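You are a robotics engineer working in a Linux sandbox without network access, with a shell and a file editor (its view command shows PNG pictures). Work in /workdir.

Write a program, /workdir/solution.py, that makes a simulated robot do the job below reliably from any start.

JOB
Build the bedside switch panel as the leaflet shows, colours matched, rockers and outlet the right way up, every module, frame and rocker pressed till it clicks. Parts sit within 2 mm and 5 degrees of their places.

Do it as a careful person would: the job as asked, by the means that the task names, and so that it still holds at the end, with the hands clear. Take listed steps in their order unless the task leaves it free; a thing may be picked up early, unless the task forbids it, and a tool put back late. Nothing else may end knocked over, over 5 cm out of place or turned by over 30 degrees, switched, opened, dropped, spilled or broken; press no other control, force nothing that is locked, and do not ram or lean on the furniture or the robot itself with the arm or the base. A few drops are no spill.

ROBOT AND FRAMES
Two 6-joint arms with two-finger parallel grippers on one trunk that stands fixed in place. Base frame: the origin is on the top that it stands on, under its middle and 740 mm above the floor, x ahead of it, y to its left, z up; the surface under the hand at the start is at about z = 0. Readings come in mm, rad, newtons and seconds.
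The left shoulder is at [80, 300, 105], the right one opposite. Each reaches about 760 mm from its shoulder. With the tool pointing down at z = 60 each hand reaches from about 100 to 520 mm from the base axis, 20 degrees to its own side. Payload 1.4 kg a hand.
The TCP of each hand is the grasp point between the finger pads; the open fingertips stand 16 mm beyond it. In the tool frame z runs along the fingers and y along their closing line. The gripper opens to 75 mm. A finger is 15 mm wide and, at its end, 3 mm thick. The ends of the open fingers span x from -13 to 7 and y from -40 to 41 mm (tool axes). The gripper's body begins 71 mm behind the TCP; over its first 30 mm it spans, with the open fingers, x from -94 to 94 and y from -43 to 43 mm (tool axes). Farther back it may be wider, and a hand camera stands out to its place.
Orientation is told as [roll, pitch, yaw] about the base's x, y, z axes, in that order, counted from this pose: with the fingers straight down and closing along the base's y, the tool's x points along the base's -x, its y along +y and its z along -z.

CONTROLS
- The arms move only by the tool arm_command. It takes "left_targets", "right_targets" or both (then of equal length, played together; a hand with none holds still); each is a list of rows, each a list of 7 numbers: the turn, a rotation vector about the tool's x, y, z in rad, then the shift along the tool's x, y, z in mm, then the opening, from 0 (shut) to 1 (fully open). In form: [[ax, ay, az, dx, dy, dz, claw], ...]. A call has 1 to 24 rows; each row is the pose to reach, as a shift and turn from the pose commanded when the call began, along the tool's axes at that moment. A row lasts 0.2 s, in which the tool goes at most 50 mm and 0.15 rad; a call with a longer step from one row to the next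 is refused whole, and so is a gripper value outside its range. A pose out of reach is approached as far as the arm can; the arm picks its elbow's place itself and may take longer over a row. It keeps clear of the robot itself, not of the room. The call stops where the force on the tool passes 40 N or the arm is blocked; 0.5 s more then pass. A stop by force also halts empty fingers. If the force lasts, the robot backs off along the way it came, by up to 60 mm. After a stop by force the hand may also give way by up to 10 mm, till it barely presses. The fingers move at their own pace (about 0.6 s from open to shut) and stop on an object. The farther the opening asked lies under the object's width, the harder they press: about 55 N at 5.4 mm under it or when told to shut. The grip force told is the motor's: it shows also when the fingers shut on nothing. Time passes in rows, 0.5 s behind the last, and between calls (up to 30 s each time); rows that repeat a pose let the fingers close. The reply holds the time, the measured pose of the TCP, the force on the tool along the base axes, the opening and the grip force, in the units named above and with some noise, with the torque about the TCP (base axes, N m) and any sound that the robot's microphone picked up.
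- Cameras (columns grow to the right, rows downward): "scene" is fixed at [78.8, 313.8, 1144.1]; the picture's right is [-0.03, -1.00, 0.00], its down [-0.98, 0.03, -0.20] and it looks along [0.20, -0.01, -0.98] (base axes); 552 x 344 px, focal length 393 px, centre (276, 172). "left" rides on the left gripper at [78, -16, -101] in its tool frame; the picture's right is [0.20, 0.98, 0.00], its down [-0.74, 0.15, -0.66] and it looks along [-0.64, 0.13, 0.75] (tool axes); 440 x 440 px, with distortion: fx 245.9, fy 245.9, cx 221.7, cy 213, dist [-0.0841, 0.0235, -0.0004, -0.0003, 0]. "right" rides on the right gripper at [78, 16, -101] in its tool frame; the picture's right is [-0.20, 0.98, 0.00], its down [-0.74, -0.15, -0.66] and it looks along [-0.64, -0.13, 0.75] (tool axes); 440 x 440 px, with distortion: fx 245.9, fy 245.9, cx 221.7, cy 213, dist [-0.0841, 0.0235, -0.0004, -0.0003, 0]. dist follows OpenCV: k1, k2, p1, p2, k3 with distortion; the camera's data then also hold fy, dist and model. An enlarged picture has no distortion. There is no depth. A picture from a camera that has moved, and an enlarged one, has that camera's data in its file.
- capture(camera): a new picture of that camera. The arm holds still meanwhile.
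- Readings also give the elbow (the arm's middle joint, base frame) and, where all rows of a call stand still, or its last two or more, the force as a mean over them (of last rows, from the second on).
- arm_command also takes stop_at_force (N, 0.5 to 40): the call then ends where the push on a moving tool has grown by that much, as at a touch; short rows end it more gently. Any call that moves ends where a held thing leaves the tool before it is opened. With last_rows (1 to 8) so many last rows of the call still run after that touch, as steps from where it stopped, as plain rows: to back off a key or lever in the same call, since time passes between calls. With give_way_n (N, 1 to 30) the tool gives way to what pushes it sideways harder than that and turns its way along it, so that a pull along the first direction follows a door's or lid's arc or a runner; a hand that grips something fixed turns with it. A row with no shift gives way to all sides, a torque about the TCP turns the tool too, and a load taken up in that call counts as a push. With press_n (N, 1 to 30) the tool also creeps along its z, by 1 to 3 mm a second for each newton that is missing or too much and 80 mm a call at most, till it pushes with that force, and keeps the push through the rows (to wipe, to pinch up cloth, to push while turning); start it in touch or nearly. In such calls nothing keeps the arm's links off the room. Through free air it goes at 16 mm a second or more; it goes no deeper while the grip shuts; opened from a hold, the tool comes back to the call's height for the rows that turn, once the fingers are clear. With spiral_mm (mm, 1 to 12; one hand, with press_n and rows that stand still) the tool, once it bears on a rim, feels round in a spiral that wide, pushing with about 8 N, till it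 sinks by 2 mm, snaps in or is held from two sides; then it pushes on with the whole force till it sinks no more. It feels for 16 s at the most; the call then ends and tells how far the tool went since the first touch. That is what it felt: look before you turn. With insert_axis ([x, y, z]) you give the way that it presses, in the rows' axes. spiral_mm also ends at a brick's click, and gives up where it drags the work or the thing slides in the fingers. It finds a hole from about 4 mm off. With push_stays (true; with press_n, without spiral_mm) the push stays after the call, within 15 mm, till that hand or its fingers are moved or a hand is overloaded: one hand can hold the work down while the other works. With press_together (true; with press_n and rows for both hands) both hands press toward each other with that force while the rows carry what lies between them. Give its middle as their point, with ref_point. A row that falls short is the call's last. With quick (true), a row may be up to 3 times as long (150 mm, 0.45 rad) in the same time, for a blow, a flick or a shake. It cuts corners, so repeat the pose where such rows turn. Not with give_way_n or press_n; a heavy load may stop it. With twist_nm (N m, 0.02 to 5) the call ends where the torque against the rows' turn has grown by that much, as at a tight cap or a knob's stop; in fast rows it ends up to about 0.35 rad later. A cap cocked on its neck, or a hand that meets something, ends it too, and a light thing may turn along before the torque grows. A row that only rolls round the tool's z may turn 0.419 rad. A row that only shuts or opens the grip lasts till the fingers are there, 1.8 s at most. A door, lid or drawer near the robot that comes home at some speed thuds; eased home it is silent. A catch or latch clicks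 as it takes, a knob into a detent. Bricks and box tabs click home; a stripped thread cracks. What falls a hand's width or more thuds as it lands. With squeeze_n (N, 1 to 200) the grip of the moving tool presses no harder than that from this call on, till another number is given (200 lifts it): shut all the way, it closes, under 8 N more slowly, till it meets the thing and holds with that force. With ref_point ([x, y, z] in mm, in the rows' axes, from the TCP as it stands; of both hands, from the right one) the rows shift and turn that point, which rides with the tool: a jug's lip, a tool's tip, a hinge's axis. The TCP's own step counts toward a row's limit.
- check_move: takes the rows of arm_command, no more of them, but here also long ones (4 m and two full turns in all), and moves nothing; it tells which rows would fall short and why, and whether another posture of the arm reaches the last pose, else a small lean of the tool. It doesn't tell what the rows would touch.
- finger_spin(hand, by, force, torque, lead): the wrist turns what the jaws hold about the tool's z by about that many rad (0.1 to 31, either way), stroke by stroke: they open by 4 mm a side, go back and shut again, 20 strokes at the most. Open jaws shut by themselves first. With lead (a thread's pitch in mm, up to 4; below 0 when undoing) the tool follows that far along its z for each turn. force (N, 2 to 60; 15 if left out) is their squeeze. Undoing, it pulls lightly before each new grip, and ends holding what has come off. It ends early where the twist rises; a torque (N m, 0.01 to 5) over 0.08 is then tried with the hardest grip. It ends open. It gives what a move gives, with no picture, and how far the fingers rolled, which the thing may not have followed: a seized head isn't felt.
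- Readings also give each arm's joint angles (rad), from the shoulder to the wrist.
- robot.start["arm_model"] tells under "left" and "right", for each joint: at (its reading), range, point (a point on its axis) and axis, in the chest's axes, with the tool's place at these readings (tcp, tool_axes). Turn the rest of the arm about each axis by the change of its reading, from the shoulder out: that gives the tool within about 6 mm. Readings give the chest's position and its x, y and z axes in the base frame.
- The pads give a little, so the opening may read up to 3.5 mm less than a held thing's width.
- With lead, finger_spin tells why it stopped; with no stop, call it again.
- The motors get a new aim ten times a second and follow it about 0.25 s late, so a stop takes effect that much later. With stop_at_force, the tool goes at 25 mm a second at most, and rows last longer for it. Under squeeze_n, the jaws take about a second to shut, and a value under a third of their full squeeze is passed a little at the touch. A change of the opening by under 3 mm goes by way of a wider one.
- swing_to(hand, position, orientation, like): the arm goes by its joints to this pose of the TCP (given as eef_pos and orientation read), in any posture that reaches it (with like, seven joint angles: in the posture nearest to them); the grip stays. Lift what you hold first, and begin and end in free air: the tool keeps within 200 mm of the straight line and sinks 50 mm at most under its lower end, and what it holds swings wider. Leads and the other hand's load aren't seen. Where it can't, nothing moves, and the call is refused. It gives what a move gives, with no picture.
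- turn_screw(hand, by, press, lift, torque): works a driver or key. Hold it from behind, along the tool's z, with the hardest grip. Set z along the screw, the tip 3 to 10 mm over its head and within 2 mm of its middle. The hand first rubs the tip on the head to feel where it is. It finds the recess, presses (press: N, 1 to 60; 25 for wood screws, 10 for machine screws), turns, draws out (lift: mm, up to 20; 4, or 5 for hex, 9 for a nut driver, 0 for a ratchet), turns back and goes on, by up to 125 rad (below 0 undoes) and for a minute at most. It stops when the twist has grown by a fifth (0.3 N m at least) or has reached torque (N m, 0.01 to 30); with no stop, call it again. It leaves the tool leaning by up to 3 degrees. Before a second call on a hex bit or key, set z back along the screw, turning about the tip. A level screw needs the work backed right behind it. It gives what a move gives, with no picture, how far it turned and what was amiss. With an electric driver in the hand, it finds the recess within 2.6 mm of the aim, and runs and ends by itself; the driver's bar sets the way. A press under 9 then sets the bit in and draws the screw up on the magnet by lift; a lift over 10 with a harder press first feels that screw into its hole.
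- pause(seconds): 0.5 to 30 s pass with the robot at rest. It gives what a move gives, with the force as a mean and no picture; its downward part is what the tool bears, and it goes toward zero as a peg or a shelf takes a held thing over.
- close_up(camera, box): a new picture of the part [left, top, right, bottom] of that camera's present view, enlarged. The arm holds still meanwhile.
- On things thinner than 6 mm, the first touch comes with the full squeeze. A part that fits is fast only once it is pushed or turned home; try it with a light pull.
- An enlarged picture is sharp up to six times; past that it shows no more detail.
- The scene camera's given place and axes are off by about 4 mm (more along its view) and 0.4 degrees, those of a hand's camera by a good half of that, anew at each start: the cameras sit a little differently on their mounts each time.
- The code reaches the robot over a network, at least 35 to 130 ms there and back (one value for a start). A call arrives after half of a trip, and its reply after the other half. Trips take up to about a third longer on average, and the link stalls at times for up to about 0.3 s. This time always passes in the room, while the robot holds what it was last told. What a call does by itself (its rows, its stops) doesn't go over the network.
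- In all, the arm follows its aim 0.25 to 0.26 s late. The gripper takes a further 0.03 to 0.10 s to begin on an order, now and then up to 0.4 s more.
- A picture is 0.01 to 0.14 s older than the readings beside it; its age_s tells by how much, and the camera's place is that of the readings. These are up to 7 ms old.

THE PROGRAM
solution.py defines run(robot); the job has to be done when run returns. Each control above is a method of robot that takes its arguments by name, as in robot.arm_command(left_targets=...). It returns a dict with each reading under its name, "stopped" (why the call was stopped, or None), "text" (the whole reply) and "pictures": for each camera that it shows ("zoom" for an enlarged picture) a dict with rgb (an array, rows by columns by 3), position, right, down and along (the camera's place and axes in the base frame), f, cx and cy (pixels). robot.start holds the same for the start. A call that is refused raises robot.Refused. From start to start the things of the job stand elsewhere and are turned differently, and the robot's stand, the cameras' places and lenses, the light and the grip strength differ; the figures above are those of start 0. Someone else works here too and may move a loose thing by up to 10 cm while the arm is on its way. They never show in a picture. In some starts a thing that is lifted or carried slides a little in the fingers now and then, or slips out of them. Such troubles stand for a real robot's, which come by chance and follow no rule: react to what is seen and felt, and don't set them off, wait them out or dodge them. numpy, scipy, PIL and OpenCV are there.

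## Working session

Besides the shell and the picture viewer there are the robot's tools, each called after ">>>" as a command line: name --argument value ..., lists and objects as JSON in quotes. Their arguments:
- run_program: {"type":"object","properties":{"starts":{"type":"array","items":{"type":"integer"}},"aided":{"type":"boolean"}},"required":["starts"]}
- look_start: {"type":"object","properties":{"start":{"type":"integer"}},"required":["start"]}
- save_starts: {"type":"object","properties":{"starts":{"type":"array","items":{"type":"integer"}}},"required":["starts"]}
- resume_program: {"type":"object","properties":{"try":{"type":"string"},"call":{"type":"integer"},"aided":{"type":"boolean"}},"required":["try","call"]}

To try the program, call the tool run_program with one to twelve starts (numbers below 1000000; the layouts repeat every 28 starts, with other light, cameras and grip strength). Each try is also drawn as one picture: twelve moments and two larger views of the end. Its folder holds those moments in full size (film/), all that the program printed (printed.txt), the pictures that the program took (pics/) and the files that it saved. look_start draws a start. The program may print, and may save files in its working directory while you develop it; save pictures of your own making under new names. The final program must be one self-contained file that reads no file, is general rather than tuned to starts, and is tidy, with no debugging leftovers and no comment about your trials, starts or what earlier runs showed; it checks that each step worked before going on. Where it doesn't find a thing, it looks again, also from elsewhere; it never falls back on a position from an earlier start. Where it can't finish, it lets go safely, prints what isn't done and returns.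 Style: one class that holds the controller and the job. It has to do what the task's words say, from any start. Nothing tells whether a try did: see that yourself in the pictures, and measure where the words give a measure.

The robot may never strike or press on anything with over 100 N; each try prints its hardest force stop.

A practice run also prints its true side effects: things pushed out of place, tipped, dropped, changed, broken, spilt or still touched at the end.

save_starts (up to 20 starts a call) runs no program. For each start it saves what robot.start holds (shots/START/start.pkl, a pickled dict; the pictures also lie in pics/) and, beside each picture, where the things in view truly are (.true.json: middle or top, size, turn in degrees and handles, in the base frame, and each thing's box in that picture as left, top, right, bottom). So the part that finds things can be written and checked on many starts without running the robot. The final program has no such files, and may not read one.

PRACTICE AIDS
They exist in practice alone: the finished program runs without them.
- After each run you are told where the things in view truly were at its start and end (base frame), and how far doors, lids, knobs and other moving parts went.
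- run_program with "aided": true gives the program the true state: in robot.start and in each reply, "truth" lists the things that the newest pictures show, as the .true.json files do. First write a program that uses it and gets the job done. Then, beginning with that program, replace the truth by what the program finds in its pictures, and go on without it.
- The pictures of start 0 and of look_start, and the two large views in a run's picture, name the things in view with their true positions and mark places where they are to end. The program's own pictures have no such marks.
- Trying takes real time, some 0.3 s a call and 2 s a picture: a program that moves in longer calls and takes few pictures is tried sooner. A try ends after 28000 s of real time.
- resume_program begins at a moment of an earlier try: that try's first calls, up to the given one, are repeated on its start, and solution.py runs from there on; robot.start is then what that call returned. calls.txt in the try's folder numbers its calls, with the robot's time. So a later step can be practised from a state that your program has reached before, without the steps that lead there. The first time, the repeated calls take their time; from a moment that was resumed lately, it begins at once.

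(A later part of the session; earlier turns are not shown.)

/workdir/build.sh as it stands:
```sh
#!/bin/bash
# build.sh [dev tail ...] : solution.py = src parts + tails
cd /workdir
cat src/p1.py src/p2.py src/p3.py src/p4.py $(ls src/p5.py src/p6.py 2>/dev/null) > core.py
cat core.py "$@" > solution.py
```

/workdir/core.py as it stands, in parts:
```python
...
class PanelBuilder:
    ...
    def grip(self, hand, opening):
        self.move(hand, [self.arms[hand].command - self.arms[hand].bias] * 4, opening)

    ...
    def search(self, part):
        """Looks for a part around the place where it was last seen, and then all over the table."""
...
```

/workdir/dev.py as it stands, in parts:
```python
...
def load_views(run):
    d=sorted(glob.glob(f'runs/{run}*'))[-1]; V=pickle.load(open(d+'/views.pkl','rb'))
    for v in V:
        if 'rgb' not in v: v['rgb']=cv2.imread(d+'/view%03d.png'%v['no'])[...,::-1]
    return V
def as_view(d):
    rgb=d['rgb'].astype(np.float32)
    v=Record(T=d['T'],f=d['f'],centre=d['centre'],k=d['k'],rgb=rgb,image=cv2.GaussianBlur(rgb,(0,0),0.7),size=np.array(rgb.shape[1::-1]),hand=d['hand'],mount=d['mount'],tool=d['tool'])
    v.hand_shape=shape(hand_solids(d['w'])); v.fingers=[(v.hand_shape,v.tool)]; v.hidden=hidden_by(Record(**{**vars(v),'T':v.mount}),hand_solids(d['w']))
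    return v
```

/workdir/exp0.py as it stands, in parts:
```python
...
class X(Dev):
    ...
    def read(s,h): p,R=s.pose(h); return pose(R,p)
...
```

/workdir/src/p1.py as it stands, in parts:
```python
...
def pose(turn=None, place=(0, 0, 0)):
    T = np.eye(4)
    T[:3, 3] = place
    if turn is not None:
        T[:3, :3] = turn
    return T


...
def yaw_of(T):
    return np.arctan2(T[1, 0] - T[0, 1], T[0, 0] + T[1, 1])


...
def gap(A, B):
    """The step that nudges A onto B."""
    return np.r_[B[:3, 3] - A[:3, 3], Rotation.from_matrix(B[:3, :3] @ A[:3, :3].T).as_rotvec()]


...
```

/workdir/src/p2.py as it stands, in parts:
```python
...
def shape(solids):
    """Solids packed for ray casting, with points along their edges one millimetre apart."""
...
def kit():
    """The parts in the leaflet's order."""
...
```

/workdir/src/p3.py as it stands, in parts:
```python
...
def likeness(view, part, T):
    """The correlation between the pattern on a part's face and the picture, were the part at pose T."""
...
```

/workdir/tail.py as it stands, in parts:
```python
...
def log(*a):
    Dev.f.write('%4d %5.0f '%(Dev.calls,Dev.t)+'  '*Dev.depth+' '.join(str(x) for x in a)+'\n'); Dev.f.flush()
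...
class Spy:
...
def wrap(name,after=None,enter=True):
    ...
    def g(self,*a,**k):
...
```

```bash
cd /workdir && cat src/p5.py
```

```text
    # Looking.

    def lens(self, hand, q):
        """The hand's camera at posture q, without a picture."""
        return Record(**{**vars(self.arms[hand].lens), "T": self.tool(hand, q) @ self.arms[hand].lens.T})

    def look(self, hand, centre=None, radius=None):
        """A picture from the hand's camera; given a centre, a close-up of the ball around it."""
        arm, q = self.arms[hand], self.posture(hand)
        if centre is None:
            picture = self.robot.capture(camera=hand)["pictures"][hand]
        else:
            lens = self.lens(hand, q)
            half = np.clip(lens.f * radius / norm(centre - lens.T[:3, 3]), 40, lens.size.min() / 2 - 1)
            middle = np.clip(project(lens, centre), half, lens.size - half)
            box = [int(edge) for edge in np.r_[middle - half, middle + half]]
            picture = self.robot.close_up(camera=hand, box=box)["pictures"]["zoom"]
        view = make_view(picture, inv(chain(hand, q).tool) @ camera_pose(picture))
        view.T[:3, 3] += 0 if arm.shift is None else arm.shift
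        solids = hand_solids(self.width(hand))
        view.hand, view.mount, view.hand_shape, view.hidden = hand, view.T, shape(solids), hidden_by(view, solids)
        view.close_ups = []
        self.align(view)
        return view

    def enlarged(self, view, points):
        """A close-up that shows these points of the newest view, taken now unless there is one already."""
        for close_up in view.close_ups:
            if in_sight(close_up, points).all():
                return close_up
        middle = points.mean(axis=0)
        view.close_ups.append(self.look(view.hand, middle, max(0.37 * norm(middle - view.T[:3, 3]), 80)))
        return view.close_ups[-1]

    def align(self, view):
        """Sets the newest view where the present estimate puts the hand."""
        view.tool = self.tool(view.hand)
        view.T, view.fingers = view.tool @ view.mount, [(view.hand_shape, view.tool)]

    def measure_mount(self, hand):
        """Finds from a picture of the open fingers how the camera really sits on the hand."""
        view = self.look(hand, apply(self.tool(hand), (-10, 0, -8)), 68)
        seen = fit(view, view.hand_shape, view.tool, spread(view.tool, 2.2, 0.002), rounds=4)
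        if seen.score > 0.3:
            self.arms[hand].shift = -(inv(view.tool) @ seen.T)[:3, 3]

    @property
    def box(self):
        return flat(*self.state[BOX])

    def panel(self):
        """The shape of the box with the parts that have clicked home."""
        return joined([(self.bare_box, np.eye(4))] + [(part.shape, part.seat) for part in self.parts if part.seated])

    def uncertainty(self, view, T, is_box=False):
        """How errors of the state would shift a thing at T as the view shows it, and that shift's covariance."""
        errors = self.state[ERRORS[view.hand]]
        H = np.zeros((6, len(self.state)))
        H[:, ERRORS[view.hand]] = -sensitivity(view.hand, self.posture(view.hand) + errors[:6], T[:3, 3] - errors[8:])
        H[[0, 1, 5], BOX] = np.eye(3) * is_box
        return H, H @ self.doubt @ H.T + spread(T, 1.0, 0.006, view.tool[:3, 3])

    def learn(self, view, seen):
        """Refines the estimate of the box and of the arm's errors from a fit; gives the box as seen."""
        H, covariance = self.uncertainty(view, self.box, is_box=True)
        gain, in_hand = self.doubt @ H.T @ inv(covariance + seen.covariance), inv(view.tool) @ seen.T
        self.state += gain @ gap(self.box, seen.T)
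        self.doubt -= gain @ H @ self.doubt
        self.arms[view.hand].calibrated = True
        self.align(view)
        for part in self.parts:
            self.update_pose(part)
        return view.tool @ in_hand

    def sight_box(self, view, others=()):
        """Measures the box where it is expected; None if it doesn't show there."""
        self.doubt[BOX, BOX] += np.diag([1.0, 1.0, 0.004]) ** 2
        covariance = self.uncertainty(view, self.box, is_box=True)[1]
        seen = fit(view, self.panel(), self.box, covariance, [*view.fingers, *others], rounds=4)
        return self.learn(view, seen) if seen.score > 0.42 and seen.length > 450 else None

    def find_box(self, view):
        """Searches a whole picture for the box."""
        model, yaws = self.panel(), np.arange(-np.pi, 0, 0.09)
        guesses = candidates(view, skin(model, BOX_SIZE, 3.0, 0.05), 6, yaws, 3, view.T[1, 3], 520)
        fits = [fit(view, model, T, spread(T, (18, 6, 6), (0.03, 0.03, 0.05)), view.fingers, rounds=4, limit=300)
                for _, guess in guesses for T in (guess, guess @ flat(0, 0, np.pi))]
        fits = [seen for seen in fits if seen.score > 0.45 and seen.length > 700]
        if fits:
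            best = max(fits, key=lambda seen: seen.score)
            self.state[BOX] = *best.T[:2, 3], yaw_of(best.T)
            self.doubt[BOX, :] = self.doubt[:, BOX] = 0
            self.doubt[BOX, BOX] = np.diag([100, 100, 0.3]) ** 2
            self.box_found = True
            self.learn(view, best)

    def surroundings(self, part, near, reach):
        """The shapes and poses of the known things around a place, but for this part."""
        things = [(other.shape, other.pose) for other in self.loose()
                  if other is not part and norm(other.pose[:2, 3] - near[:2]) < reach + other.size[1] / 2]
        by_box = block_distance(np.array([(*near[:2], 5, reach)]), self.box, BOX_SIZE) < 0
        return things + [(self.panel(), self.box)] * int(by_box)

    def recognise(self, view, part, guess, shift, turn, lean=0.003):
        """Measures a part that lies near the guess, give or take a shift, a turn and a lean; None if it doesn't."""
        def rated(seen):
            """A frame's hole shows what it lies on, and only a part's face has a pattern to go by."""
            seen.patterned = seen.T[2, 2] > 0.7 and (part.kind != "frame" or lean < 0.01)
            seen.alike = likeness(view, part, seen.T) if seen.patterned else 0.5
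            seen.merit = 2 * seen.score + seen.alike
            return seen

        middle = apply(guess, part.middle)
        others = view.fingers + self.surroundings(part, middle, 70)
        own = spread(pose(place=guess[:3, 3]), (shift, shift, 0.3 + 30 * lean), (lean, lean, turn), middle)
        first = rated(fit(view, part.shape, guess, self.uncertainty(view, guess)[1] + own, others, limit=300))
        turned = [first.T @ flat(0, 0, k * QUARTER) for k in range(1, 4 // len(part.turns)) if first.patterned]
        seen = max([first] + [rated(fit(view, part.shape, T, spread(T, 1.5, 0.02), others, limit=300))
                              for T in turned if likeness(view, part, T) > 0.25], key=lambda seen: seen.merit)
        rivals = [likeness(view, other, seen.T) for other in self.parts if seen.patterned and other.size == part.size]
        if seen.score < 0.4 or seen.merit < 1.3 or seen.alike < max([0.3] + rivals) - 0.02:
            return None
        level = seen.T[2, 2] > 0.995 and seen.T[2, 3] < 9
        return Record(part=part, merit=seen.merit, hand=view.hand, q=self.posture(view.hand), level=level,
                      eye=view.mount[:3, 3], T=inv(view.tool) @ seen.T, seen=seen.T)

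    def note(self, sighting):
        """Takes a sighting as a part's pose; it may show that the part lies in its place in the box."""
        part = sighting.part
        part.placed, part.box = self.in_place(part, inv(self.box) @ sighting.seen), None
        part.pose, part.sighting = None, None if part.placed else sighting
        self.update_pose(part)

    def in_place(self, part, T):
        misses = [gap(part.seat @ flat(0, 0, turn * QUARTER), T) for turn in part.turns]
        return any(norm(miss[:2]) < 2.5 and miss[2] < part.rim - 2 and norm(miss[3:]) < 0.12 for miss in misses)

    def lose(self, part, near):
        part.last_seen, part.pose, part.sighting, part.placed = near, None, None, False

    def update_pose(self, part):
        """Puts a part where it was last seen; one that stands on the table is put on it along that line of sight."""
        if part.sighting:
            tool = self.tool(part.sighting.hand, part.sighting.q)
            eye, T = apply(tool, part.sighting.eye), tool @ part.sighting.T
            ray = apply(T, part.face * UP) - eye
            part.pose = flat(*(eye + ray * (part.face - eye[2]) / ray[2])[:2], yaw_of(T)) if part.sighting.level else T

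    def loose(self):
        return [part for part in self.parts if part.pose is not None]

    def blocks(self, but=None):
        """The poses and sizes of what stands on the table."""
        box = [(self.box, (*BOX_SIZE[:2], 20)), (self.box, (347, 89, PLATE))]
        box += [(self.box @ part.seat, part.size) for part in self.parts if part.seated]
        return box + [(part.pose, part.size) for part in self.loose() if part is not but] + self.taken_spots

    def occupied(self, T):
        return any(block_distance(np.array([[*T[:2, 3], 5, 8]]), *block) < 0 for block in self.blocks())

    def scan(self, view):
        """Searches a whole picture for missing parts that stand on the table, and checks each find in a close-up."""
        missing = [part for part in self.parts if part.pose is None and not part.placed]
        frames = [part for part in missing if part.kind == "frame"]
        sightings = []
        for part in [part for part in missing if part.kind != "frame"] + frames[:1]:
            yaws = np.arange(0, 2 * np.pi / len(part.turns), np.pi / 12)
            for score, guess in candidates(view, part.skin, 3, yaws, 6, self.box[1, 3], 440):
                corners = apply(guess, np.c_[rect(0, 0, *np.add(part.size[:2], 10)), np.full(4, part.face)])
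                if score > 0.42 and not self.occupied(guess) and in_sight(view, corners).all():
                    sightings.append(self.recognise(self.enlarged(view, corners), part, guess, 4, 0.15))
        for sighting in sorted(filter(None, sightings), key=lambda sighting: -sighting.merit):
            if sighting.part.kind == "frame":
                sighting.part = next((frame for frame in frames if frame.pose is None), frames[0])
            if sighting.part.pose is None and not self.occupied(sighting.seen):
                self.note(sighting)

    def hunt(self, view, part, near, reach):
        """Searches a whole picture for a part that may lie any way up around a place; None if it doesn't show."""
        scene = joined([(self.bare_box, lifted(self.box, -100))] + self.surroundings(part, near, 1.5 * reach))
        sightings = [self.recognise(self.enlarged(view, apply(guess, part.corners)), part, guess, 4, 0.12, 0.12)
                     for guess in stray_poses(view, part, scene, near, reach, 6)
                     if in_sight(view, apply(guess, part.corners)).mean() > 0.7]
        return max(filter(None, sightings), key=lambda sighting: sighting.merit, default=None)

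    def vantage(self, hands, cells, weights):
        """The high posture from which one of these hands sees the most of the weighted cells."""
        options = []
        for hand in hands:
            balls, obstacles = self.outline(hand, OPEN), self.obstacles(hand, parked=True)
            for q in [VANTAGE * [1, 1, 1, 1, side, side] + [turn, 0, 0, 0, 0, 0]
                      for side in (1, -1) for turn in np.arange(-1.2, 1.3, 0.2)]:
                if self.room(hand, q, balls, obstacles).least > 10:
                    lens = self.lens(hand, q)
                    pixels = project(lens, cells)
                    shown = within(lens, pixels, 25) & (pixels[:, 1] < 170 + 0.5 * np.abs(pixels[:, 0] - 220))
                    shown &= norm(cells[:, :2] - lens.T[:2, 3], axis=1) < 360
                    gain = (weights * shown).sum() * (1.0 if hand == self.active else 0.6)
                    options.append((gain, hand, q, shown))
        return max(options, key=lambda option: option[0])[1:]

    def overviews(self, count, hands=HANDS, near=None):
        """Whole pictures of the table, or of a place on it, from one high posture after another."""
        cells = np.stack(np.meshgrid(np.arange(80, 600, 25), np.arange(-500, 900, 25), 20), axis=-1).reshape(-1, 3)
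        unseen = np.ones(len(cells))
        for _ in range(count):
            if near is not None:
                weights = np.exp(-norm(cells[:, :2] - near[:2], axis=1) / 70)
            elif self.box_found:
                weights = np.abs(cells[:, 1] - self.box[1, 3]) < 400
            else:
                weights = (np.abs(cells[:, 0] - 270) < 100) & (np.abs(cells[:, 1] - 200) < 400)
            hand, q, shown = self.vantage(hands, cells, weights * unseen)
            unseen[shown] *= 0.15
            arm = self.arms[hand]
            self.make_room(hand)
            self.travel(hand, q, None if arm.load else OPEN if arm.shift is None else 0)
            if arm.shift is None and not arm.load:
                self.measure_mount(hand)
                self.grip(hand, 0)
            view = self.look(hand)
            view.tones = tones(view)
            if not self.box_found or self.sight_box(view) is None:
                self.find_box(view)
            if self.box_found:
                yield view

    def survey(self):
        """Finds the box and the parts."""
        for view in self.overviews(10):
            self.scan(view)
            self.set_limits()
            if len(self.loose()) == len(self.parts):
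                break

    def search(self, part):
        """Looks for a part around the place where it was last seen, and then all over the table."""
        if part.last_seen is not None:
            for tries, view in enumerate(self.overviews(4, near=part.last_seen)):
                sighting = self.hunt(view, part, part.last_seen, 150 + 20 * tries)
                if sighting:
                    return self.note(sighting)
        for view in self.overviews(5):
            self.scan(view)
            if part.pose is not None:
                return None
        raise RuntimeError("it is nowhere to be seen")

    def set_limits(self):
        """The hands keep to the area that the kit takes up, as nothing else is known to be free."""
        y = [part.pose[1, 3] for part in self.loose()] + [self.box[1, 3] - 250, self.box[1, 3] + 250]
        x = [part.pose[0, 3] for part in self.loose() if part.kind == "frame"] + [self.box[0, 3] + 150]
        self.limits = Record(left=max(y) + MARGIN, right=min(y) - MARGIN, far=max(x) + 48)
```

```bash
cd /workdir && cat src/p6.py
```

```text
    # Choosing grasps and places.

    def effort(self, hand, T, rise, balls, obstacles, blocks=(), force=0.0):
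        """How awkward it is to work at T and up to a rise above it; infinite where it can't be done."""
        low = self.aim(hand, T)
        high = None if low is None else self.aim(hand, lifted(T, rise))
        if high is None:
            return np.inf
        tight = min(slack(low), slack(high), slack(low + force * yielding(hand, low, T[:3, 3])) + 0.05)
        room = self.room(hand, low, balls, obstacles, blocks)
        inside = min(self.limits.left - T[1, 3], T[1, 3] - self.limits.right, MARGIN)
        if tight < 0.045 or room.robot < 1.5 or room.blocks < -5 or room.bulk < 6 or room.side < inside - MARGIN - 10:
            return np.inf
        return (3 * lean_of(T) + 8 * max(0, 0.15 - tight) + 0.2 * max(0, 12 - min(room.robot, room.blocks))
                + 3 * max(0, 1.5 - room.blocks) + 0.3 * max(0, -room.side, -room.far))

    def seating(self, hand, part, grip, width, obstacles):
        """The least effort to seat a part with the tool at pose grip on it, and the part's pose in the box then.

        The fingers must close square on it, and keep off the side on which it has a neighbour.
        """
        tilt, closing = np.arctan2(-grip[2, 0], -grip[2, 2]), np.abs(grip[:3, 1])
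        square = closing[1] > 0.995 or (closing[0] > 0.995 and part.size[0] > 40)
        options = [(np.inf, None)]
        if square and -0.48 < tilt < 0.63 and apply(grip, TIP)[:, 2].min() > part.grip - 5:
            for goal in (part.seat @ flat(0, 0, turn * QUARTER) for turn in part.turns):
                if (goal @ grip - part.seat)[0, 3] > -25:
                    effort = self.effort(hand, self.box @ goal @ grip, part.entry + 10, hand_balls(hand, width),
                                         obstacles, force=22)
                    options.append((effort + 3 * abs(tilt), goal))
        return min(options, key=lambda option: option[0])

    def ways(self, part):
        """Each hand and grasp for a part, with the effort that is left once it is held so: by the best way
        (rest), and by way of the table (detour). What has been tried on this part counts against them."""
        ways = []
        for hand in HANDS:
            obstacles = self.obstacles(hand, parked=True)
            for grasp in part.grasps:
                toll = sum(0.3 + 2 * np.exp(-norm(gap(way.grasp.T, grasp.T)[3:]) / 0.4)
                           for way in part.tried if way.hand == hand) + 0.7 * (hand != self.active)
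                ways.append(Record(hand=hand, grasp=grasp, obstacles=obstacles, toll=toll,
                                   rest=toll + self.seating(hand, part, grasp.T, grasp.width, obstacles)[0]))
        least = min(way.rest for way in ways)
        if least == np.inf:
            raise RuntimeError("no hand reaches its place")
        for way in ways:
            way.detour = way.toll + least + REGRASP + FLIP * way.grasp.flips
            way.rest = min(way.rest, way.detour)
        return ways

    def best_way(self, ways, T, blocks, bound=np.inf, skews=SKEWS):
        """The way to pick up a part at T that leaves the least effort in all, if that is under the bound.

        A grasp may be skew, the more so across a narrow side; it then serves only to move the part.
        """
        blocks = [(P, size) for P, size in blocks if norm(P[:2, 3] - T[:2, 3]) < 190 + size[0] / 2]
        ways = [way for way in ways if T[2, :3] @ way.grasp.T[:3, 2] < -0.55]
        best = None
        for (yaw, roll), way in product(skews, ways):
            rest = way.detour + 1 + 4 * abs(yaw) + 10 * abs(roll) if yaw or roll else way.rest
            G = T @ way.grasp.T
            if rest + 3 * lean_of(G) - abs(3 * roll) >= bound or (way.grasp.width > 22 and (roll or abs(yaw) > 0.5)):
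                continue
            pad, along = apply(G, PAD), unit(np.cross(G[:3, 1], UP))
            G = pose(place=pad) @ nudge(flat(0, 0, yaw), np.r_[0, 0, 0, roll * along]) @ pose(place=-pad) @ G
            for spare, toll in ((20, 0), (10, 2)):
                opening = round(min(way.grasp.width + spare + 30 * abs(yaw), OPEN))
                if rest + toll + 3 * lean_of(G) < bound:
                    effort = rest + toll + self.effort(way.hand, G, HOVER, hand_balls(way.hand, opening),
                                                       way.obstacles, blocks)
                    if effort < bound:
                        bound, best = effort, Record(**vars(way), grip=inv(T) @ G, opening=opening, effort=effort)
        return best

    def free_spot(self, hand, ways):
        """How to put the held part down for a better grasp: its pose when let go, and when it has settled."""
        arm, blocks, obstacles = self.arms[hand], self.blocks(), self.obstacles(hand, parked=True)
        part, grip, balls = arm.load, inv(arm.held), hand_balls(hand, round(self.width(hand) + 18))
        radius, onward = np.hypot(*part.size[:2]) / 2 + 22, min(ways, key=lambda way: way.rest).hand
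        spots = [(x, y) for x in np.arange(135, self.limits.far - radius, 35)
                 for y in np.arange(self.limits.right + MARGIN, self.limits.left - MARGIN, 35)
                 if min(block_distance(np.array([(x, y, 5, radius)]), *block) for block in blocks) > 0]
        spots.sort(key=lambda spot: sum(abs(norm(spot - ROOT[user][:2]) - 330) for user in (hand, onward))
                   + 0.3 * norm(spot - (self.box @ part.seat)[:2, 3]))
        for landing in landings(part, grip):
            usable = [way for way in ways if landing.stance[2] @ way.grasp.T[:3, 2] < -0.6]
            least = min(way.rest + 3 * lean_of(landing.stance @ way.grasp.T[:3, :3]) for way in usable)
            best, bound = None, least + 9
            for count, (x, y) in enumerate(spots):
                if best and bound < least + 3 * lean_of(landing.turn @ grip[:3, :3]) + 0.15 * count + 0.3:
                    break
                for yaw in np.arange(0, 2 * np.pi, np.pi / 8):
                    T, settled = (resting(part, rz(yaw) @ R, x, y) for R in (landing.turn, landing.stance))
                    effort = self.effort(hand, T @ grip, HOVER, balls, obstacles, blocks)
                    if effort + least < bound:
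                        effort += abs(self.aim(hand, T @ grip)[5]) / 4
                        way = self.best_way(usable, settled, blocks, bound - effort, SKEWS[:1])
                        best, bound = ((T, settled), effort + way.effort) if way else (best, bound)
            if best:
                return best
        raise RuntimeError("there is no free spot for it")

    # The steps of the job.

    def take(self, part):
        """Picks a part up, unless it turns out to lie otherwise than was thought."""
        way, expected = self.best_way(self.ways(part), part.pose, self.blocks(but=part)), part.pose
        if way is None:
            self.lose(part, apply(expected, part.middle))
            raise RuntimeError("there is no grasp for it")
        hand, arm = way.hand, self.arms[way.hand]
        if not arm.calibrated:
            any(arm.calibrated for _ in self.overviews(4, [hand], self.box[:3, 3]))
            return
        self.make_room(hand)
        part.tried.append(way)
        self.travel(hand, self.reach(hand, lifted(expected @ way.grip, HOVER)), way.opening)
        seen = self.sight_part(hand, part)
        change = None if part.pose is None else gap(expected @ way.grip, part.pose @ way.grip)
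        if change is None or norm(change[:3]) > 15 or norm(change[3:]) > 0.25:
            return
        T = seen @ way.grip
        self.settle(hand, lifted(T, 14), tolerance=1.5)
        self.stroke(hand, T, np.linspace(12, 0, 7), 0.8, T[:3, 3])
        if gap(T, self.tool(hand))[2] > 4:
            raise RuntimeError("the fingers met something")
        self.grip(hand, 0)
        if abs(self.width(hand) - way.grasp.width) > 8.5:
            self.grip(hand, way.opening)
            raise RuntimeError("the fingers missed it")
        arm.load, arm.width, arm.source, arm.insertions = part, self.width(hand), seen, 0
        arm.held = arm.taken = inv(self.tool(hand)) @ T @ inv(way.grasp.T)
        self.lose(part, apply(seen, part.middle))
        self.stroke(hand, T, np.linspace(4, HOVER, 4), 0, T[:3, 3])
        self.sight_load(hand, self.surroundings(part, part.last_seen, 100))

    def sight_part(self, hand, part):
        """Measures a loose part from close by; gives its pose as seen from there, if it is found."""
        guess, middle = part.pose, apply(part.pose, part.middle)
        view = self.look(hand, middle, part.size[1] / 2 + 40)
        if guess[2, 2] == 1:
            sighting = self.recognise(view, part, guess, 4, 0.08)
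        else:
            sighting = self.recognise(view, part, guess, 5, 0.12, 0.1)
        if sighting is None:
            view = self.look(hand)
            view.tones = tones(view)
            sighting = self.hunt(view, part, middle, 100)
        if sighting is None:
            return self.lose(part, middle)
        self.note(sighting)
        return sighting.seen

    def sight_load(self, hand, others):
        """Measures how the held part sits in the fingers, where it may have slid; gives the close-up."""
        def attempt(step, shift, turn):
            T = view.tool @ pose(place=PAD) @ nudge(pose(), np.r_[0, 0, 0, step]) @ pose(place=-PAD) @ arm.taken
            covariance = spread(pose(view.tool[:3, :3], T[:3, 3]), shift, turn, apply(view.tool, PAD))
            return fit(view, arm.load.shape, T, covariance, view.fingers + others, limit=300)

        arm = self.arms[hand]
        view = self.look(hand, (self.tool(hand) @ arm.held)[:3, 3], 60 + 0.4 * arm.load.size[1])
        seen = attempt((0, 0, 0), (1.5, 1, 1.5), (0.015, 0.02, 0.015))
        for step in ((0, 0, 0), (0, 0, 0.2), (0, 0, -0.2), (0, 0.3, 0), (0, -0.3, 0)):
            if seen.score < 0.5 or not any(step):
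                slid = attempt(step, (6, 1, 5), (0.03, 0.12, 0.07))
                seen = max(seen, Record(**vars(slid), slid=True), key=lambda s: s.score - 0.06 * hasattr(s, "slid"))
        if seen.score < 0.32:
            arm.insertions += 1
            raise RuntimeError("it doesn't show in the hand")
        arm.held = inv(view.tool) @ seen.T
        arm.taken = arm.held if hasattr(seen, "slid") else arm.taken
        return view

    def put_down(self, hand, spot, settled):
        """Lowers the held part to a spot till it bears on something, and lets go."""
        arm, part = self.arms[hand], self.arms[hand].load
        self.travel(hand, self.reach(hand, lifted(spot @ inv(arm.held), HOVER), lean=True))
        with suppress(RuntimeError):
            self.sight_load(hand, self.surroundings(part, spot[:3, 3], 100))
        T = spot @ inv(arm.held)
        self.stroke(hand, T, np.linspace(HOVER - 3, -3, 10), np.linspace(0, 3, 10), spot[:3, 3])
        if gap(T, self.tool(hand))[2] > 8 and spot is not arm.source and len(self.taken_spots) < 3:
            self.taken_spots.append((flat(*spot[:2, 3]), (70, 70, 36)))
            raise RuntimeError("the spot for it is not free")
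        self.stroke(hand, self.tool(hand), [0], 0.5, spot[:3, 3])
        self.let_go(hand, 18)
        part.pose = settled

    def let_go(self, hand, wider):
        self.grip(hand, self.arms[hand].width + wider)
        self.arms[hand].load = None

    def line_up(self, hand, goal, box):
        """Brings the held part just over its place, by close-ups of both; gives the box as seen from there."""
        arm = self.arms[hand]
        for attempt in range(5):
            self.settle(hand, lifted(box @ goal @ inv(arm.held), arm.load.entry + 5))
            view = self.sight_load(hand, [(self.panel(), box)])
            held = view.tool @ arm.held
            seen = fit(view, self.panel(), box, spread(box, 2, 0.01, held[:3, 3]),
                       view.fingers + [(arm.load.shape, held)])
            if seen.score < 0.42:
                raise RuntimeError("the box is not where it was")
            box, miss = seen.T, gap(seen.T @ goal, held)
            if norm(miss[:2]) < 0.5 + 0.1 * attempt and norm(miss[3:]) < 0.03:
                break
        return box

    def insert(self, hand, goal):
        """Lowers the held part into its place, presses a module in as far as the grip allows, and lets go."""
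        arm, part = self.arms[hand], self.arms[hand].load
        arm.insertions += 1
        self.travel(hand, self.reach(hand, lifted(self.box @ goal @ inv(arm.held), part.entry + 16), lean=True))
        view = self.sight_load(hand, [(self.panel(), self.box)])
        box = self.sight_box(view, [(part.shape, view.tool @ arm.held)])
        if box is None:
            self.box_found = False
            raise RuntimeError("the box is not where it was")
        self.clicked, lowest = False, max(part.rim - 6, part.rest - 1)
        heights = np.r_[np.arange(part.entry + 4, lowest, -1.1), lowest, lowest]
        for _ in range(3):
            box = self.line_up(hand, goal, box)
            T, centre = box @ goal @ inv(arm.held), (box @ goal)[:3, 3]
            self.stroke(hand, T, heights, np.r_[np.full(len(heights) - 2, 0.5), 1.5, 3], centre)
            if self.clicked or gap(T, self.tool(hand))[2] < part.rim - 2.5:
                break
            self.stroke(hand, T, [part.rim, part.entry + 5], 0, centre)
        else:
            raise RuntimeError("it doesn't go in")
        if part.kind == "module":
            self.stroke(hand, T, np.r_[np.linspace(lowest, part.rest, 5), np.linspace(part.rest, 0, 8)],
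                        np.r_[np.full(5, 3), np.linspace(4, 24, 8)], centre)
            self.stroke(hand, T, max(gap(T, self.tool(hand))[2], 0), [8, 3, 1], centre)
        self.let_go(hand, 8.5)
        part.placed, part.box = True, box
        self.stroke(hand, T, [6, 12, 18], 0, centre)
        part.seated = self.clicked and part.kind == "module"

    def approach(self, part, box):
        """Brings a hand over a part that lies in its place; gives the hand and its pose on the part."""
        def effort(option):
            hand, grip = option
            T = box @ part.seat @ grip
            return (self.effort(hand, T, 16, hand_balls(hand, part.span), self.obstacles(hand, parked=True), force=25)
                    + (3 * norm(gap(self.tool(hand), T)[3:]) if hand == self.active else 20))

        turns = range(4) if part.size[0] > 40 else (0, 2)
        grips = [finger_pose(turn, tilt, part.face) for turn in turns for tilt in TILTS[:6]]
        hand, grip = min(product(HANDS, grips), key=effort)
        over = lifted(box @ part.seat @ grip, 16)
        self.make_room(hand)
        step = gap(self.tool(hand), over)
        if norm(step[:2]) > 45 or norm(step[3:]) > 0.45:
            self.travel(hand, self.reach(hand, over), part.span)
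        self.move(hand, [self.reach(hand, over)], part.span)
        return hand, grip

    def inspect(self, hand, part):
        """Looks whether a part lies in its place. One that was pressed hard and lies flush is home."""
        guess = lifted(self.box @ part.seat, part.rest / 2)
        view = self.look(hand, guess[:3, 3], 60 + 0.4 * part.size[1])
        box = self.sight_box(view, [(part.shape, guess)])
        if box is None:
            self.box_found = False
            raise RuntimeError("the box is not where it was")
        sighting = self.recognise(view, part, lifted(box @ part.seat, part.rest / 2), 2, 0.05, 0.08)
        if sighting is None:
            self.lose(part, guess[:3, 3])
        elif self.in_place(part, inv(box) @ sighting.seen):
            part.box = box
            part.seated = part.presses > 2 and gap(box @ part.seat, sighting.seen)[2] < 1.5
        else:
            self.note(sighting)

    def press(self, part, force):
        """Presses on a part that lies in its place; without a measure of the box from close by, it looks first."""
        hand, grip = self.approach(part, self.box if part.box is None else part.box)
        if part.box is None:
            return self.inspect(hand, part)
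        T, centre = part.box @ part.seat @ grip, (part.box @ part.seat)[:3, 3]
        self.settle(hand, lifted(T, 14), tolerance=2)
        self.stroke(hand, T, np.r_[np.linspace(12, 3, 5), np.linspace(3, 0, 6)],
                    np.r_[np.zeros(5), np.linspace(3, force, 6)], centre)
        self.stroke(hand, T, [0, 0, 0, 8, 16], [force / 2, force / 5, 0, 0, 0], centre)
        part.presses, part.box, part.seated = part.presses + 1, None, part.seated or self.clicked
        return None

    def deliver(self, hand):
        """Takes the held part to its place, or to the table if it needs another grasp."""
        arm = self.arms[hand]
        ways = self.ways(arm.load)
        effort, goal = self.seating(hand, arm.load, inv(arm.held), round(arm.width), self.obstacles(hand))
        if effort < min(way.detour - way.toll for way in ways) + 1 and arm.insertions < 3:
            self.insert(hand, goal)
        else:
            self.put_down(hand, *self.free_spot(hand, ways))

    def advance(self, part):
        """Takes the next step toward seating a part."""
        hand, arm = self.active, self.arms[self.active]
        if arm.load and self.width(hand) < arm.width - 8:
            arm.load = None
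            self.lose(part, self.tool(hand)[:3, 3] * [1, 1, 0] + 30 * UP)
        if not self.box_found:
            any(self.overviews(6, [hand] if arm.load else HANDS, self.box[:3, 3]))
        elif arm.load:
            self.deliver(hand)
        elif part.placed:
            self.press(part, 30 if part.presses else 22)
        elif part.pose is None:
            self.search(part)
        else:
            self.take(part)

    def choose_frame(self, part):
        """Frames are alike: this gang gets the loose one that lies farthest toward its end of the box."""
        frames = [other for other in self.loose() if other.kind == "frame"]
        other = min(frames, key=lambda frame: (inv(self.box) @ frame.pose)[0, 3], default=part)
        part.pose, part.sighting, other.pose, other.sighting = other.pose, other.sighting, part.pose, part.sighting

    def seat(self, part):
        """Works on a part till it has clicked home, or till too much has gone wrong."""
        self.clicked, troubles = False, 0
        if part.kind == "frame":
            self.choose_frame(part)
        for _ in range(36):
            try:
                self.advance(part)
            except (RuntimeError, self.robot.Refused) as trouble:
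                print(f"{part.name}: {trouble}")
                troubles += 1
            if part.seated or troubles > MOST_TROUBLES:
                break

    def build(self):
        """Seats the parts in their order, and presses again on any that may have been pulled loose meanwhile."""
        for _ in range(3):
            with suppress(RuntimeError, self.robot.Refused):
                self.survey()
                break
        for part in self.parts:
            self.seat(part)
            if not part.seated:
                return
            loosened, self.loosened = self.loosened, []
            for other in self.parts:
                covered = any(top.seated and top.kind == "rocker" and top.seat[0, 3] == other.seat[0, 3]
                              for top in self.parts if other.kind == "module")
                if any(other is one for one in loosened) and not covered:
                    with suppress(RuntimeError, self.robot.Refused):
                        other.box = self.box
                        self.press(other, 22)

    def finish(self):
        """Puts back what is still held, withdraws, and tells what is left undone."""
        arm = self.arms[self.active]
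        for _ in range(3):
            with suppress(RuntimeError, self.robot.Refused):
                if arm.load:
                    self.put_down(self.active, arm.source, arm.source)
                self.park(self.active)
                break
        undone = [part.name for part in self.parts if not part.seated]
        print("Not done: " + ", ".join(undone) if undone else "The panel is built.")


def run(robot):
    builder = PanelBuilder(robot)
    builder.build()
    builder.finish()
```

```bash
cd /workdir && cat tail.py dev.py around.sh lg.sh stats.py sv.py crop.py
```

```text
# ---- development logging (not part of the final program)
import pickle, time, traceback, os, sys
np.set_printoptions(precision=2, suppress=True, linewidth=200)
NAMES={'red switch module':'red module','green switch module':'green module','blue switch module':'blue module','yellow switch module':'yellow module','grey switch module':'grey module','outlet module':'outlet','do-not-disturb rocker':'red rocker','make-up-room rocker':'green rocker','bed lamp rocker':'blue rocker','desk lamp rocker':'yellow rocker','master rocker':'grey rocker','switch box':'box'}
class Dev: f=None; b=None; truth={}; frames=[]; views=[]; calls=0; t=0; fits=[]; depth=0; t0=time.time()
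def log(*a):
    Dev.f.write('%4d %5.0f '%(Dev.calls,Dev.t)+'  '*Dev.depth+' '.join(str(x) for x in a)+'\n'); Dev.f.flush()
def note_truth(r):
    if r.get('truth'):
        fr=[t for t in r['truth'] if t['name']=='cover frame']
        Dev.frames=fr or Dev.frames
        for t in r['truth']:
            if t['name'] in NAMES: Dev.truth[NAMES[t['name']]]=t
def vs_truth(name,T):
    if T is None: return 'None'
    t=Dev.truth.get(name)
    if name.startswith('frame') and Dev.frames: t=min(Dev.frames,key=lambda t:norm(np.array(t['centre'][:2])-T[:2,3]))
    s='(%.0f %.0f %.0f %.0fdeg)'%(*T[:3,3],np.degrees(yaw_of(T)))
    if t:
        m=90 if name.startswith('frame') else 180 if 'module' in name else 360
        s+=' err %.1f %.1f %.1fdeg foot %.0f tilt %s'%(*(T[:2,3]-t['centre'][:2]),(np.degrees(yaw_of(T))-t['yaw']+m/2)%m-m/2,t['foot_top_z'][0],t['tilt'])
    return s
class Spy:
    def __init__(s,r): s.r=r; s.start=r.start; s.Refused=r.Refused; note_truth(r.start)
    def __getattr__(s,n):
        def call(**k):
            Dev.calls+=1
            try: r=getattr(s.r,n)(**k)
            except s.Refused as e: log('REFUSED',n,e); raise
            Dev.t=r.get('t',Dev.t); note_truth(r)
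            odd={a:b for a,b in r.items() if not a.startswith(('left_','right_','chest')) and 'joints allow' not in a and 'of its own' not in a and a not in ('t','text','pictures','truth','taken') and b is not None}
            if odd: log('!',n,str(odd)[:400])
            return r
        return call
_fit,_likeness=fit,likeness
def fit(view,model,guess,cov,others=(),**k):
    r=_fit(view,model,guess,cov,others,**k); g=gap(guess,r.T)
    log('fit v%d n%d score %.2f len %.0f step'%(getattr(view,'no',-1),len(model.points),r.score,r.length),g[:3].round(1),np.degrees(g[3:]).round(1))
    if hasattr(view,'no'): Dev.views[view.no]['fits'].append(dict(T=r.T,guess=guess,cov=cov,n=len(model.points),score=r.score,pixels=getattr(r,'pixels',[]),found=getattr(r,'found',[]),covariance=r.covariance,tool=view.tool,eye=view.T.copy()))
    return r
def likeness(view,part,T):
    r=_likeness(view,part,T); log('likeness',part.name,'%.2f'%r); return r
def brief(x):
    if isinstance(x,np.ndarray): return '(%.0f %.0f %.0f)'%tuple(x[:3,3]) if x.shape==(4,4) else str(x.round(2))
    if isinstance(x,Record): return getattr(x,'name','v%s'%getattr(x,'no',''))
    return str(x) if isinstance(x,(str,int,float,bool,type(None))) else '.'
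def wrap(name,after=None,enter=True):
    f=getattr(PanelBuilder,name,None)
    if f is None: return
    def g(self,*a,**k):
        if enter: log(name,*map(brief,a)); Dev.depth+=1
        try: r=f(self,*a,**k)
        except Exception as e:
            if enter: log('raised',repr(e)[:200])
            raise
        finally:
            if enter: Dev.depth-=1
        if after: after(self,r,*a,**k)
        return r
    setattr(PanelBuilder,name,g)
def a_look(b,v,hand,*a,**k):
    v.no=len(Dev.views); arm=b.arms[hand]
    Dev.views.append(dict(no=v.no,call=Dev.calls,hand=hand,q=b.posture(hand),w=b.width(hand),rgb=v.rgb.astype(np.uint8),f=v.f,centre=v.centre,k=v.k,T=v.T.copy(),mount=v.mount.copy(),tool=v.tool,fits=[],truth=dict(Dev.truth),frames=list(Dev.frames),state=b.state.copy(),doubt=b.doubt.copy(),load=arm.load and arm.load.name,held=arm.held,seated=[p.name for p in b.parts if p.seated]))
    d=Dev.views[-1]; cv2.imwrite('view%03d.png'%v.no,d.pop('rgb')[...,::-1])
    log('look v%d'%v.no,hand,'f %.0f'%v.f)
def a_settle(b,r,hand,T,*a,**k):
    g=gap(T,b.tool(hand)); log('settled miss',g[:3].round(1),np.degrees(g[3:]).round(1))
def a_stroke(b,r,hand,T,h,f,p,*a,**k):
    g=gap(T,b.tool(hand)); log('stroke to h %.1f F %.1f: at'%(np.ravel(h)[-1],np.ravel(f)[-1]),g[:3].round(1),np.degrees(g[3:]).round(1),'force',b.reply[hand+'_contact_force'],'w',b.width(hand))
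def a_load(b,r,hand,*a,**k):
    arm=b.arms[hand]; g=gap(inv(arm.grasp.T),arm.held); log('held off',g[:3].round(1),np.degrees(g[3:]).round(1))
wrap('look',a_look,False); wrap('settle',a_settle,False); wrap('stroke',a_stroke,False); wrap('sight_load',a_load,False)
wrap('learn',lambda b,r,*a:log('box',vs_truth('box',b.box),'errs',np.degrees(b.state[ERRORS[b.active]][:8]).round(1),b.state[ERRORS[b.active]][8:].round()),False)
wrap('recognise',lambda b,r,v,p,*a,**k:log('recognise',p.name,r and '%.2f'%r.merit,vs_truth(p.name,r and r.seen)),False)
wrap('note',lambda b,r,s:log('note',s.part.name,'%.2f'%s.merit,vs_truth(s.part.name,s.part.pose)),False)
wrap('measure_mount',lambda b,r,h:log('mount',b.arms[h].shift),False)
wrap('grip',lambda b,r,h,o:log('grip',o,'->',b.width(h)),False)
wrap('travel',lambda b,r,h,q,*a,**k:log('travelled',h,q.round(2),b.tool(h)[:3,3].round()),False)
wrap('best_way',lambda b,r,ways,T,bl,*a:a or r[1] and log('way',r[1].hand,'turn',r[1].grasp.turn,'tilt',r[1].grasp.tilt,'effort %.1f'%r[0]),False)
for n in ('survey','take','put_down','insert','press','line_up','finish','lose','resync','inspect','rescue','drag','pull_out'): wrap(n)
_run=run
def run(robot):
    Dev.f=open('dev.txt','w')
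    try: _run(Spy(robot))
    except Exception: log(traceback.format_exc()); print(traceback.format_exc()[-600:])
    finally:
        log('real time %.0f cpu %.0f'%(time.time()-Dev.t0,time.process_time())); pickle.dump(Dev.views,open('views.pkl','wb'))
"""offline helpers"""
import pickle,json,glob,os,time,sys
from core import *
np.set_printoptions(precision=2,suppress=True,linewidth=170)
NAMES={'red switch module':'red module','green switch module':'green module','blue switch module':'blue module','yellow switch module':'yellow module','grey switch module':'grey module','outlet module':'outlet','do-not-disturb rocker':'red rocker','make-up-room rocker':'green rocker','bed lamp rocker':'blue rocker','desk lamp rocker':'yellow rocker','master rocker':'grey rocker','switch box':'box'}
def layout(s):
    seen=[]
    for f in glob.glob(f'shots/{s%28}/pics/*.true.json'): seen+=json.load(open(f))['things']
    if os.path.exists('extra.json'): seen+=json.load(open('extra.json')).get(str(s%28),[])
    out={}; fr=set()
    for t in seen:
        T=flat(*t['centre'][:2],np.radians(t['yaw']))
        if t['name']=='cover frame': fr.add((t['centre'][1],t['centre'][0],t['yaw']))
        elif t['name'] in NAMES: out[NAMES[t['name']]]=T
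    for k,(y,x,a) in enumerate(sorted(fr,reverse=True)): out[f'frame {k+1}']=flat(x,y,np.radians(a))
    return out
def overlay(view,fits,s=1.5,text=''):
    im=cv2.resize(view.rgb[...,::-1].astype(np.uint8),None,fx=s,fy=s,interpolation=cv2.INTER_CUBIC)
    for r in fits:
        for p,f in zip(getattr(r,'pixels',[]),getattr(r,'found',[])):
            cv2.circle(im,tuple(int(x) for x in (p+.5)*s*4),3,(0,255,0) if f>.3 else (0,0,255),-1,cv2.LINE_AA,2)
    for i,l in enumerate(text.split('\n')): cv2.putText(im,l,(3,14+14*i),0,.45,(0,255,255),1)
    return im
def load_views(run):
    d=sorted(glob.glob(f'runs/{run}*'))[-1]; V=pickle.load(open(d+'/views.pkl','rb'))
    for v in V:
        if 'rgb' not in v: v['rgb']=cv2.imread(d+'/view%03d.png'%v['no'])[...,::-1]
    return V
def as_view(d):
    rgb=d['rgb'].astype(np.float32)
    v=Record(T=d['T'],f=d['f'],centre=d['centre'],k=d['k'],rgb=rgb,image=cv2.GaussianBlur(rgb,(0,0),0.7),size=np.array(rgb.shape[1::-1]),hand=d['hand'],mount=d['mount'],tool=d['tool'])
    v.hand_shape=shape(hand_solids(d['w'])); v.fingers=[(v.hand_shape,v.tool)]; v.hidden=hidden_by(Record(**{**vars(v),'T':v.mount}),hand_solids(d['w']))
    return v
#!/bin/bash
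# around.sh run pattern before after [nth]
d=$(ls -d runs/$1* | tail -1); grep -Ev "${X:-likeness}" $d/dev.txt > /tmp/x.txt; n=$(grep -n "$2" /tmp/x.txt | sed -n "${5:-1}p" | cut -d: -f1); sed -n "$((n-$3)),$((n+$4))p" /tmp/x.txt | cut -c1-${W:-150}
#!/bin/bash
# lg.sh run [from] [count] [exclude regex]
d=$(ls -d runs/$1* | tail -1); grep -Ev "${4:-likeness}" $d/dev.txt | tail -n +${2:-1} | head -${3:-100} | cut -c1-${W:-170}
import re,sys,glob,collections,numpy as np
np.set_printoptions(precision=1,suppress=True,linewidth=170)
S=collections.defaultdict(list)
for f in sorted(glob.glob(f'runs/{sys.argv[1]}*/dev.txt')):
    kind=None; n=0; L=open(f).read().split('\n')
    for i,l in enumerate(L):
        m=re.search(r' take (.*)',l)
        if m: name=m[1]; kind='module' if 'module' in name or 'outlet' in name else 'frame' if 'frame' in name else 'rocker'
        if ' insert ' in l: n=0
        if ' line_up ' in l:
            n+=1
            if n>1: print(f[5:-8],l[:12],name,'line_up no',n)
        m=re.search(r'held off \[(.*)\] \[(.*)\]',l)
        if m: S['held '+kind].append(np.array((m[1]+' '+m[2]).split(),float))
        m=re.search(r'stroke to h (\S+) F (\S+): at \[(.*?)\]',l)
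        if m and m[2] in('3.0','22.0','30.0','24.0'): S['stroke %s h%s F%s'%(kind,m[1],m[2])].append(np.array(m[3].split(),float))
        m=re.search(r'recognise .* (\d\.\d\d) .*err (\S+) (\S+) (\S+)deg',l)
        if m and kind: S['hover '+kind].append(np.array([10*float(m[1]),*m.groups()[1:]],float))
        if '!' in l and "{'heard': 'snap'}" not in l and 'stops so far' not in l: print(f[5:-8],l[:150])
for k in sorted(S):
    a=np.array(S[k]); print(k,len(a),'mean',a.mean(0),'min',a.min(0),'max',a.max(0))
"""sv.py run cols scale view numbers... -> v/o.png (overlay of logged fits; suffix r = raw)"""
from dev import *
V=load_views(sys.argv[1]); cols=int(sys.argv[2]); s=float(sys.argv[3]); ims=[]
for a in sys.argv[4:]:
    d=V[int(a.rstrip('r'))]; v=Record(rgb=d['rgb']); k=s*440/max(d['rgb'].shape[:2])
    im=overlay(v,[] if a.endswith('r') else [Record(**f) for f in d['fits']],k,'v%d '%d['no']+' '.join('%.2f'%f['score'] for f in d['fits']))
    c=np.zeros((int(440*s),int(440*s),3),np.uint8); im=im[:len(c),:len(c)]; c[:im.shape[0],:im.shape[1]]=im; ims.append(c)
while len(ims)%cols: ims.append(ims[0]*0)
cv2.imwrite('v/o.png',np.vstack([np.hstack(ims[i:i+cols]) for i in range(0,len(ims),cols)]))
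"""crop.py run:view ... enlarged crop round the first fit, raw over overlay"""
from dev import *
top=[];bot=[]
for a in sys.argv[1:]:
    run,i=a.split(':'); d=load_views(run)[int(i)]; f=d['fits'][0]; P=np.array(f['pixels']); c=(P.min(0)+P.max(0))/2; h=(P.max(0)-P.min(0)).max()/2+10; k=440/(2*h)
    M=np.array([[k,0,220-k*c[0]],[0,k,220-k*c[1]]]); im=cv2.warpAffine(d['rgb'][...,::-1],M,(440,440),flags=cv2.INTER_CUBIC); im=np.clip(im*(220/np.percentile(im,99)),0,255).astype(np.uint8); top.append(im.copy())
    for p,g in zip(P,f['found']): cv2.circle(im,tuple(int(x) for x in (M@np.r_[p,1])*4),4,(0,255,0) if g>.3 else (0,0,255),-1,cv2.LINE_AA,2)
    bot.append(im)
cv2.imwrite('v/o.png',np.vstack([np.hstack(top),np.hstack(bot)]))
```

```bash
cd /workdir && python3 - <<'E'
s=open('tail.py').read()
s=s.replace("held=arm.held,","held=getattr(arm,'held',None),")
s=s.replace("""    arm=b.arms[hand]; g=gap(inv(arm.grasp.T),arm.held); log('held off',g[:3].round(1),np.degrees(g[3:]).round(1))""",
"""    arm=b.arms[hand]; g=gap(inv(arm.load.tried[-1].grasp.T),arm.held); log('held off',g[:3].round(1),np.degrees(g[3:]).round(1))""")
s=s.replace("""wrap('best_way',lambda b,r,ways,T,bl,*a:a or r[1] and log('way',r[1].hand,'turn',r[1].grasp.turn,'tilt',r[1].grasp.tilt,'effort %.1f'%r[0]),False)""",
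"""wrap('best_way',lambda b,r,ways,T,bl,*a:a or r and log('way',r.hand,'z',r.grip[:3,2],'y',r.grip[:3,1],'at',r.grip[:3,3].round(),'open',r.opening,'effort %.1f rest %.1f'%(r.effort,r.rest)),False)""")
s=s.replace("""for n in ('survey','take','put_down','insert','press','line_up','finish','lose','resync','inspect','rescue','drag','pull_out'): wrap(n)""",
"""for n in ('survey','take','put_down','insert','press','line_up','finish','lose','resync','inspect','search','hunt','deliver','approach','free_spot','scan'): wrap(n)""")
s=s.replace("""    s='(%.0f %.0f %.0f %.0fdeg)'%(*T[:3,3],np.degrees(yaw_of(T)))""","""    s='(%.0f %.0f %.0f %.0fdeg up %.2f)'%(*T[:3,3],np.degrees(yaw_of(T)),T[2,2])
    T=T@pose(place=(0,0,6 if name.startswith('frame') else 5 if 'rocker' in name else 18))""")
open('tail.py','w').write(s)
E
./build.sh tail.py && python3 -c "import solution" && grep -n "best_way" tail.py | cut -c1-120; ls runs | tail -12; nproc; df -h /workdir | tail -1
```

```text
82:wrap('best_way',lambda b,r,ways,T,bl,*a:a or r and log('way',r.hand,'z',r.grip[:3,2],'y',r.grip[:3,1],'at',r.grip[:3,
020_start28
020_start30
020_start55
021_start27
022_start32
022_start33
022_start35
022_start36
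022_start41
022_start46
022_start48
022_start54
2
/dev/vda        252G  2.5G   79G   4% /
```

```bash
cd /workdir && export OMP_NUM_THREADS=1 && cat > a.py <<'E'
from dev import *
import re,collections
parts=kit(); P={p.name:p for p in parts}
S=collections.defaultdict(list)
for run in sorted(glob.glob('runs/022*')):
    V=load_views(run[5:]); cur=None
    L=open(run+'/dev.txt').read().split('\n')
    last=[]
    for l in L:
        m=re.search(r'fit v(\d+)',l)
        if m: cur=int(m[1])
        m=re.search(r'recognise (.*) (\d\.\d\d) \((\S+) (\S+) (\S+) (\S+)deg\) err (\S+) (\S+) (\S+)deg',l)
        if m:
            name=m[1]; xyz=np.array(m.groups()[2:5],float); err=np.array(m.groups()[6:9],float)
            d=V[cur]; fs=[f for f in d['fits'] if f['n']==len(P[name].shape.points) and norm(f['T'][:3,3]-xyz)<1.5 and abs((np.degrees(yaw_of(f['T']))-float(m[6])+180)%360-180)<1.5]
            if not fs: continue
            f=fs[-1]; v=as_view(d); v.T=f['eye']
            a=likeness(v,P[name],f['T']); riv=[(likeness(v,o,f['T']),o.name) for o in parts if o.size==P[name].size and o.name!=name and o.kind!='frame']
            ok=norm(err[:2])<15 and abs(err[2])<10
            merit=2*f['score']+a
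            rej=f['score']<.4 or merit<1.3 or a<max([.3]+[r[0] for r in riv])-.02
            S[name.split()[-1] if 'frame' not in name else 'frame',ok].append((f['score'],a,a-max([r[0] for r in riv] or [0]),rej))
            if ok==rej: print(run,cur,name,'ok' if ok else 'WRONG','score %.2f alike %.2f'%(f['score'],a),max(riv) if riv else '')
for k in sorted(S):
    a=np.array(S[k],float); print(k,len(a),'min',a.min(0),'mean',a.mean(0),'max',a.max(0))
E
time python3 a.py
```

```text
('frame', np.True_) 57 min [0.51 0.67 0.67 0.  ] mean [0.66 0.79 0.79 0.  ] max [0.8  0.86 0.86 0.  ]
('module', np.True_) 81 min [0.43 0.62 0.33 0.  ] mean [0.6  0.82 0.54 0.  ] max [0.75 0.95 0.92 0.  ]
('outlet', np.True_) 16 min [0.61 0.52 0.52 0.  ] mean [0.68 0.77 0.77 0.  ] max [0.77 0.88 0.88 0.  ]
real	0m14.244s
user	0m13.524s
sys	0m0.569s
```

```bash
cd /workdir && export OMP_NUM_THREADS=1 && sed -i "s/if f\['n'\]==len(P\[name\].shape.points) and/if ('rocker' in name or f['n']==len(P[name].shape.points)) and/" a.py && python3 a.py
```

```text
runs/022_start35 21 blue rocker WRONG score 0.66 alike 0.62 (np.float64(0.1134449691764997), 'green rocker')
runs/022_start36 103 grey rocker WRONG score 0.53 alike 0.62 
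runs/022_start41 2 red rocker WRONG score 0.67 alike 0.78 (np.float64(0.29344693033149766), 'yellow rocker')
runs/022_start41 2 green rocker WRONG score 0.68 alike 0.86 (np.float64(0.2987474695636853), 'yellow rocker')
runs/022_start41 2 yellow rocker WRONG score 0.73 alike 0.79 (np.float64(0.3607866630623134), 'green rocker')
runs/022_start41 3 grey rocker WRONG score 0.65 alike 0.94 
('frame', np.True_) 57 min [0.51 0.67 0.67 0.  ] mean [0.66 0.79 0.79 0.  ] max [0.8  0.86 0.86 0.  ]
('module', np.True_) 81 min [0.43 0.62 0.33 0.  ] mean [0.6  0.82 0.54 0.  ] max [0.75 0.95 0.92 0.  ]
('outlet', np.True_) 16 min [0.61 0.52 0.52 0.  ] mean [0.68 0.77 0.77 0.  ] max [0.77 0.88 0.88 0.  ]
('rocker', np.False_) 6 min [0.53 0.62 0.43 0.  ] mean [0.65 0.77 0.59 0.  ] max [0.73 0.94 0.94 0.  ]
('rocker', np.True_) 72 min [0.41 0.56 0.41 0.  ] mean [0.54 0.8  0.59 0.  ] max [0.74 0.93 0.93 0.  ]
```

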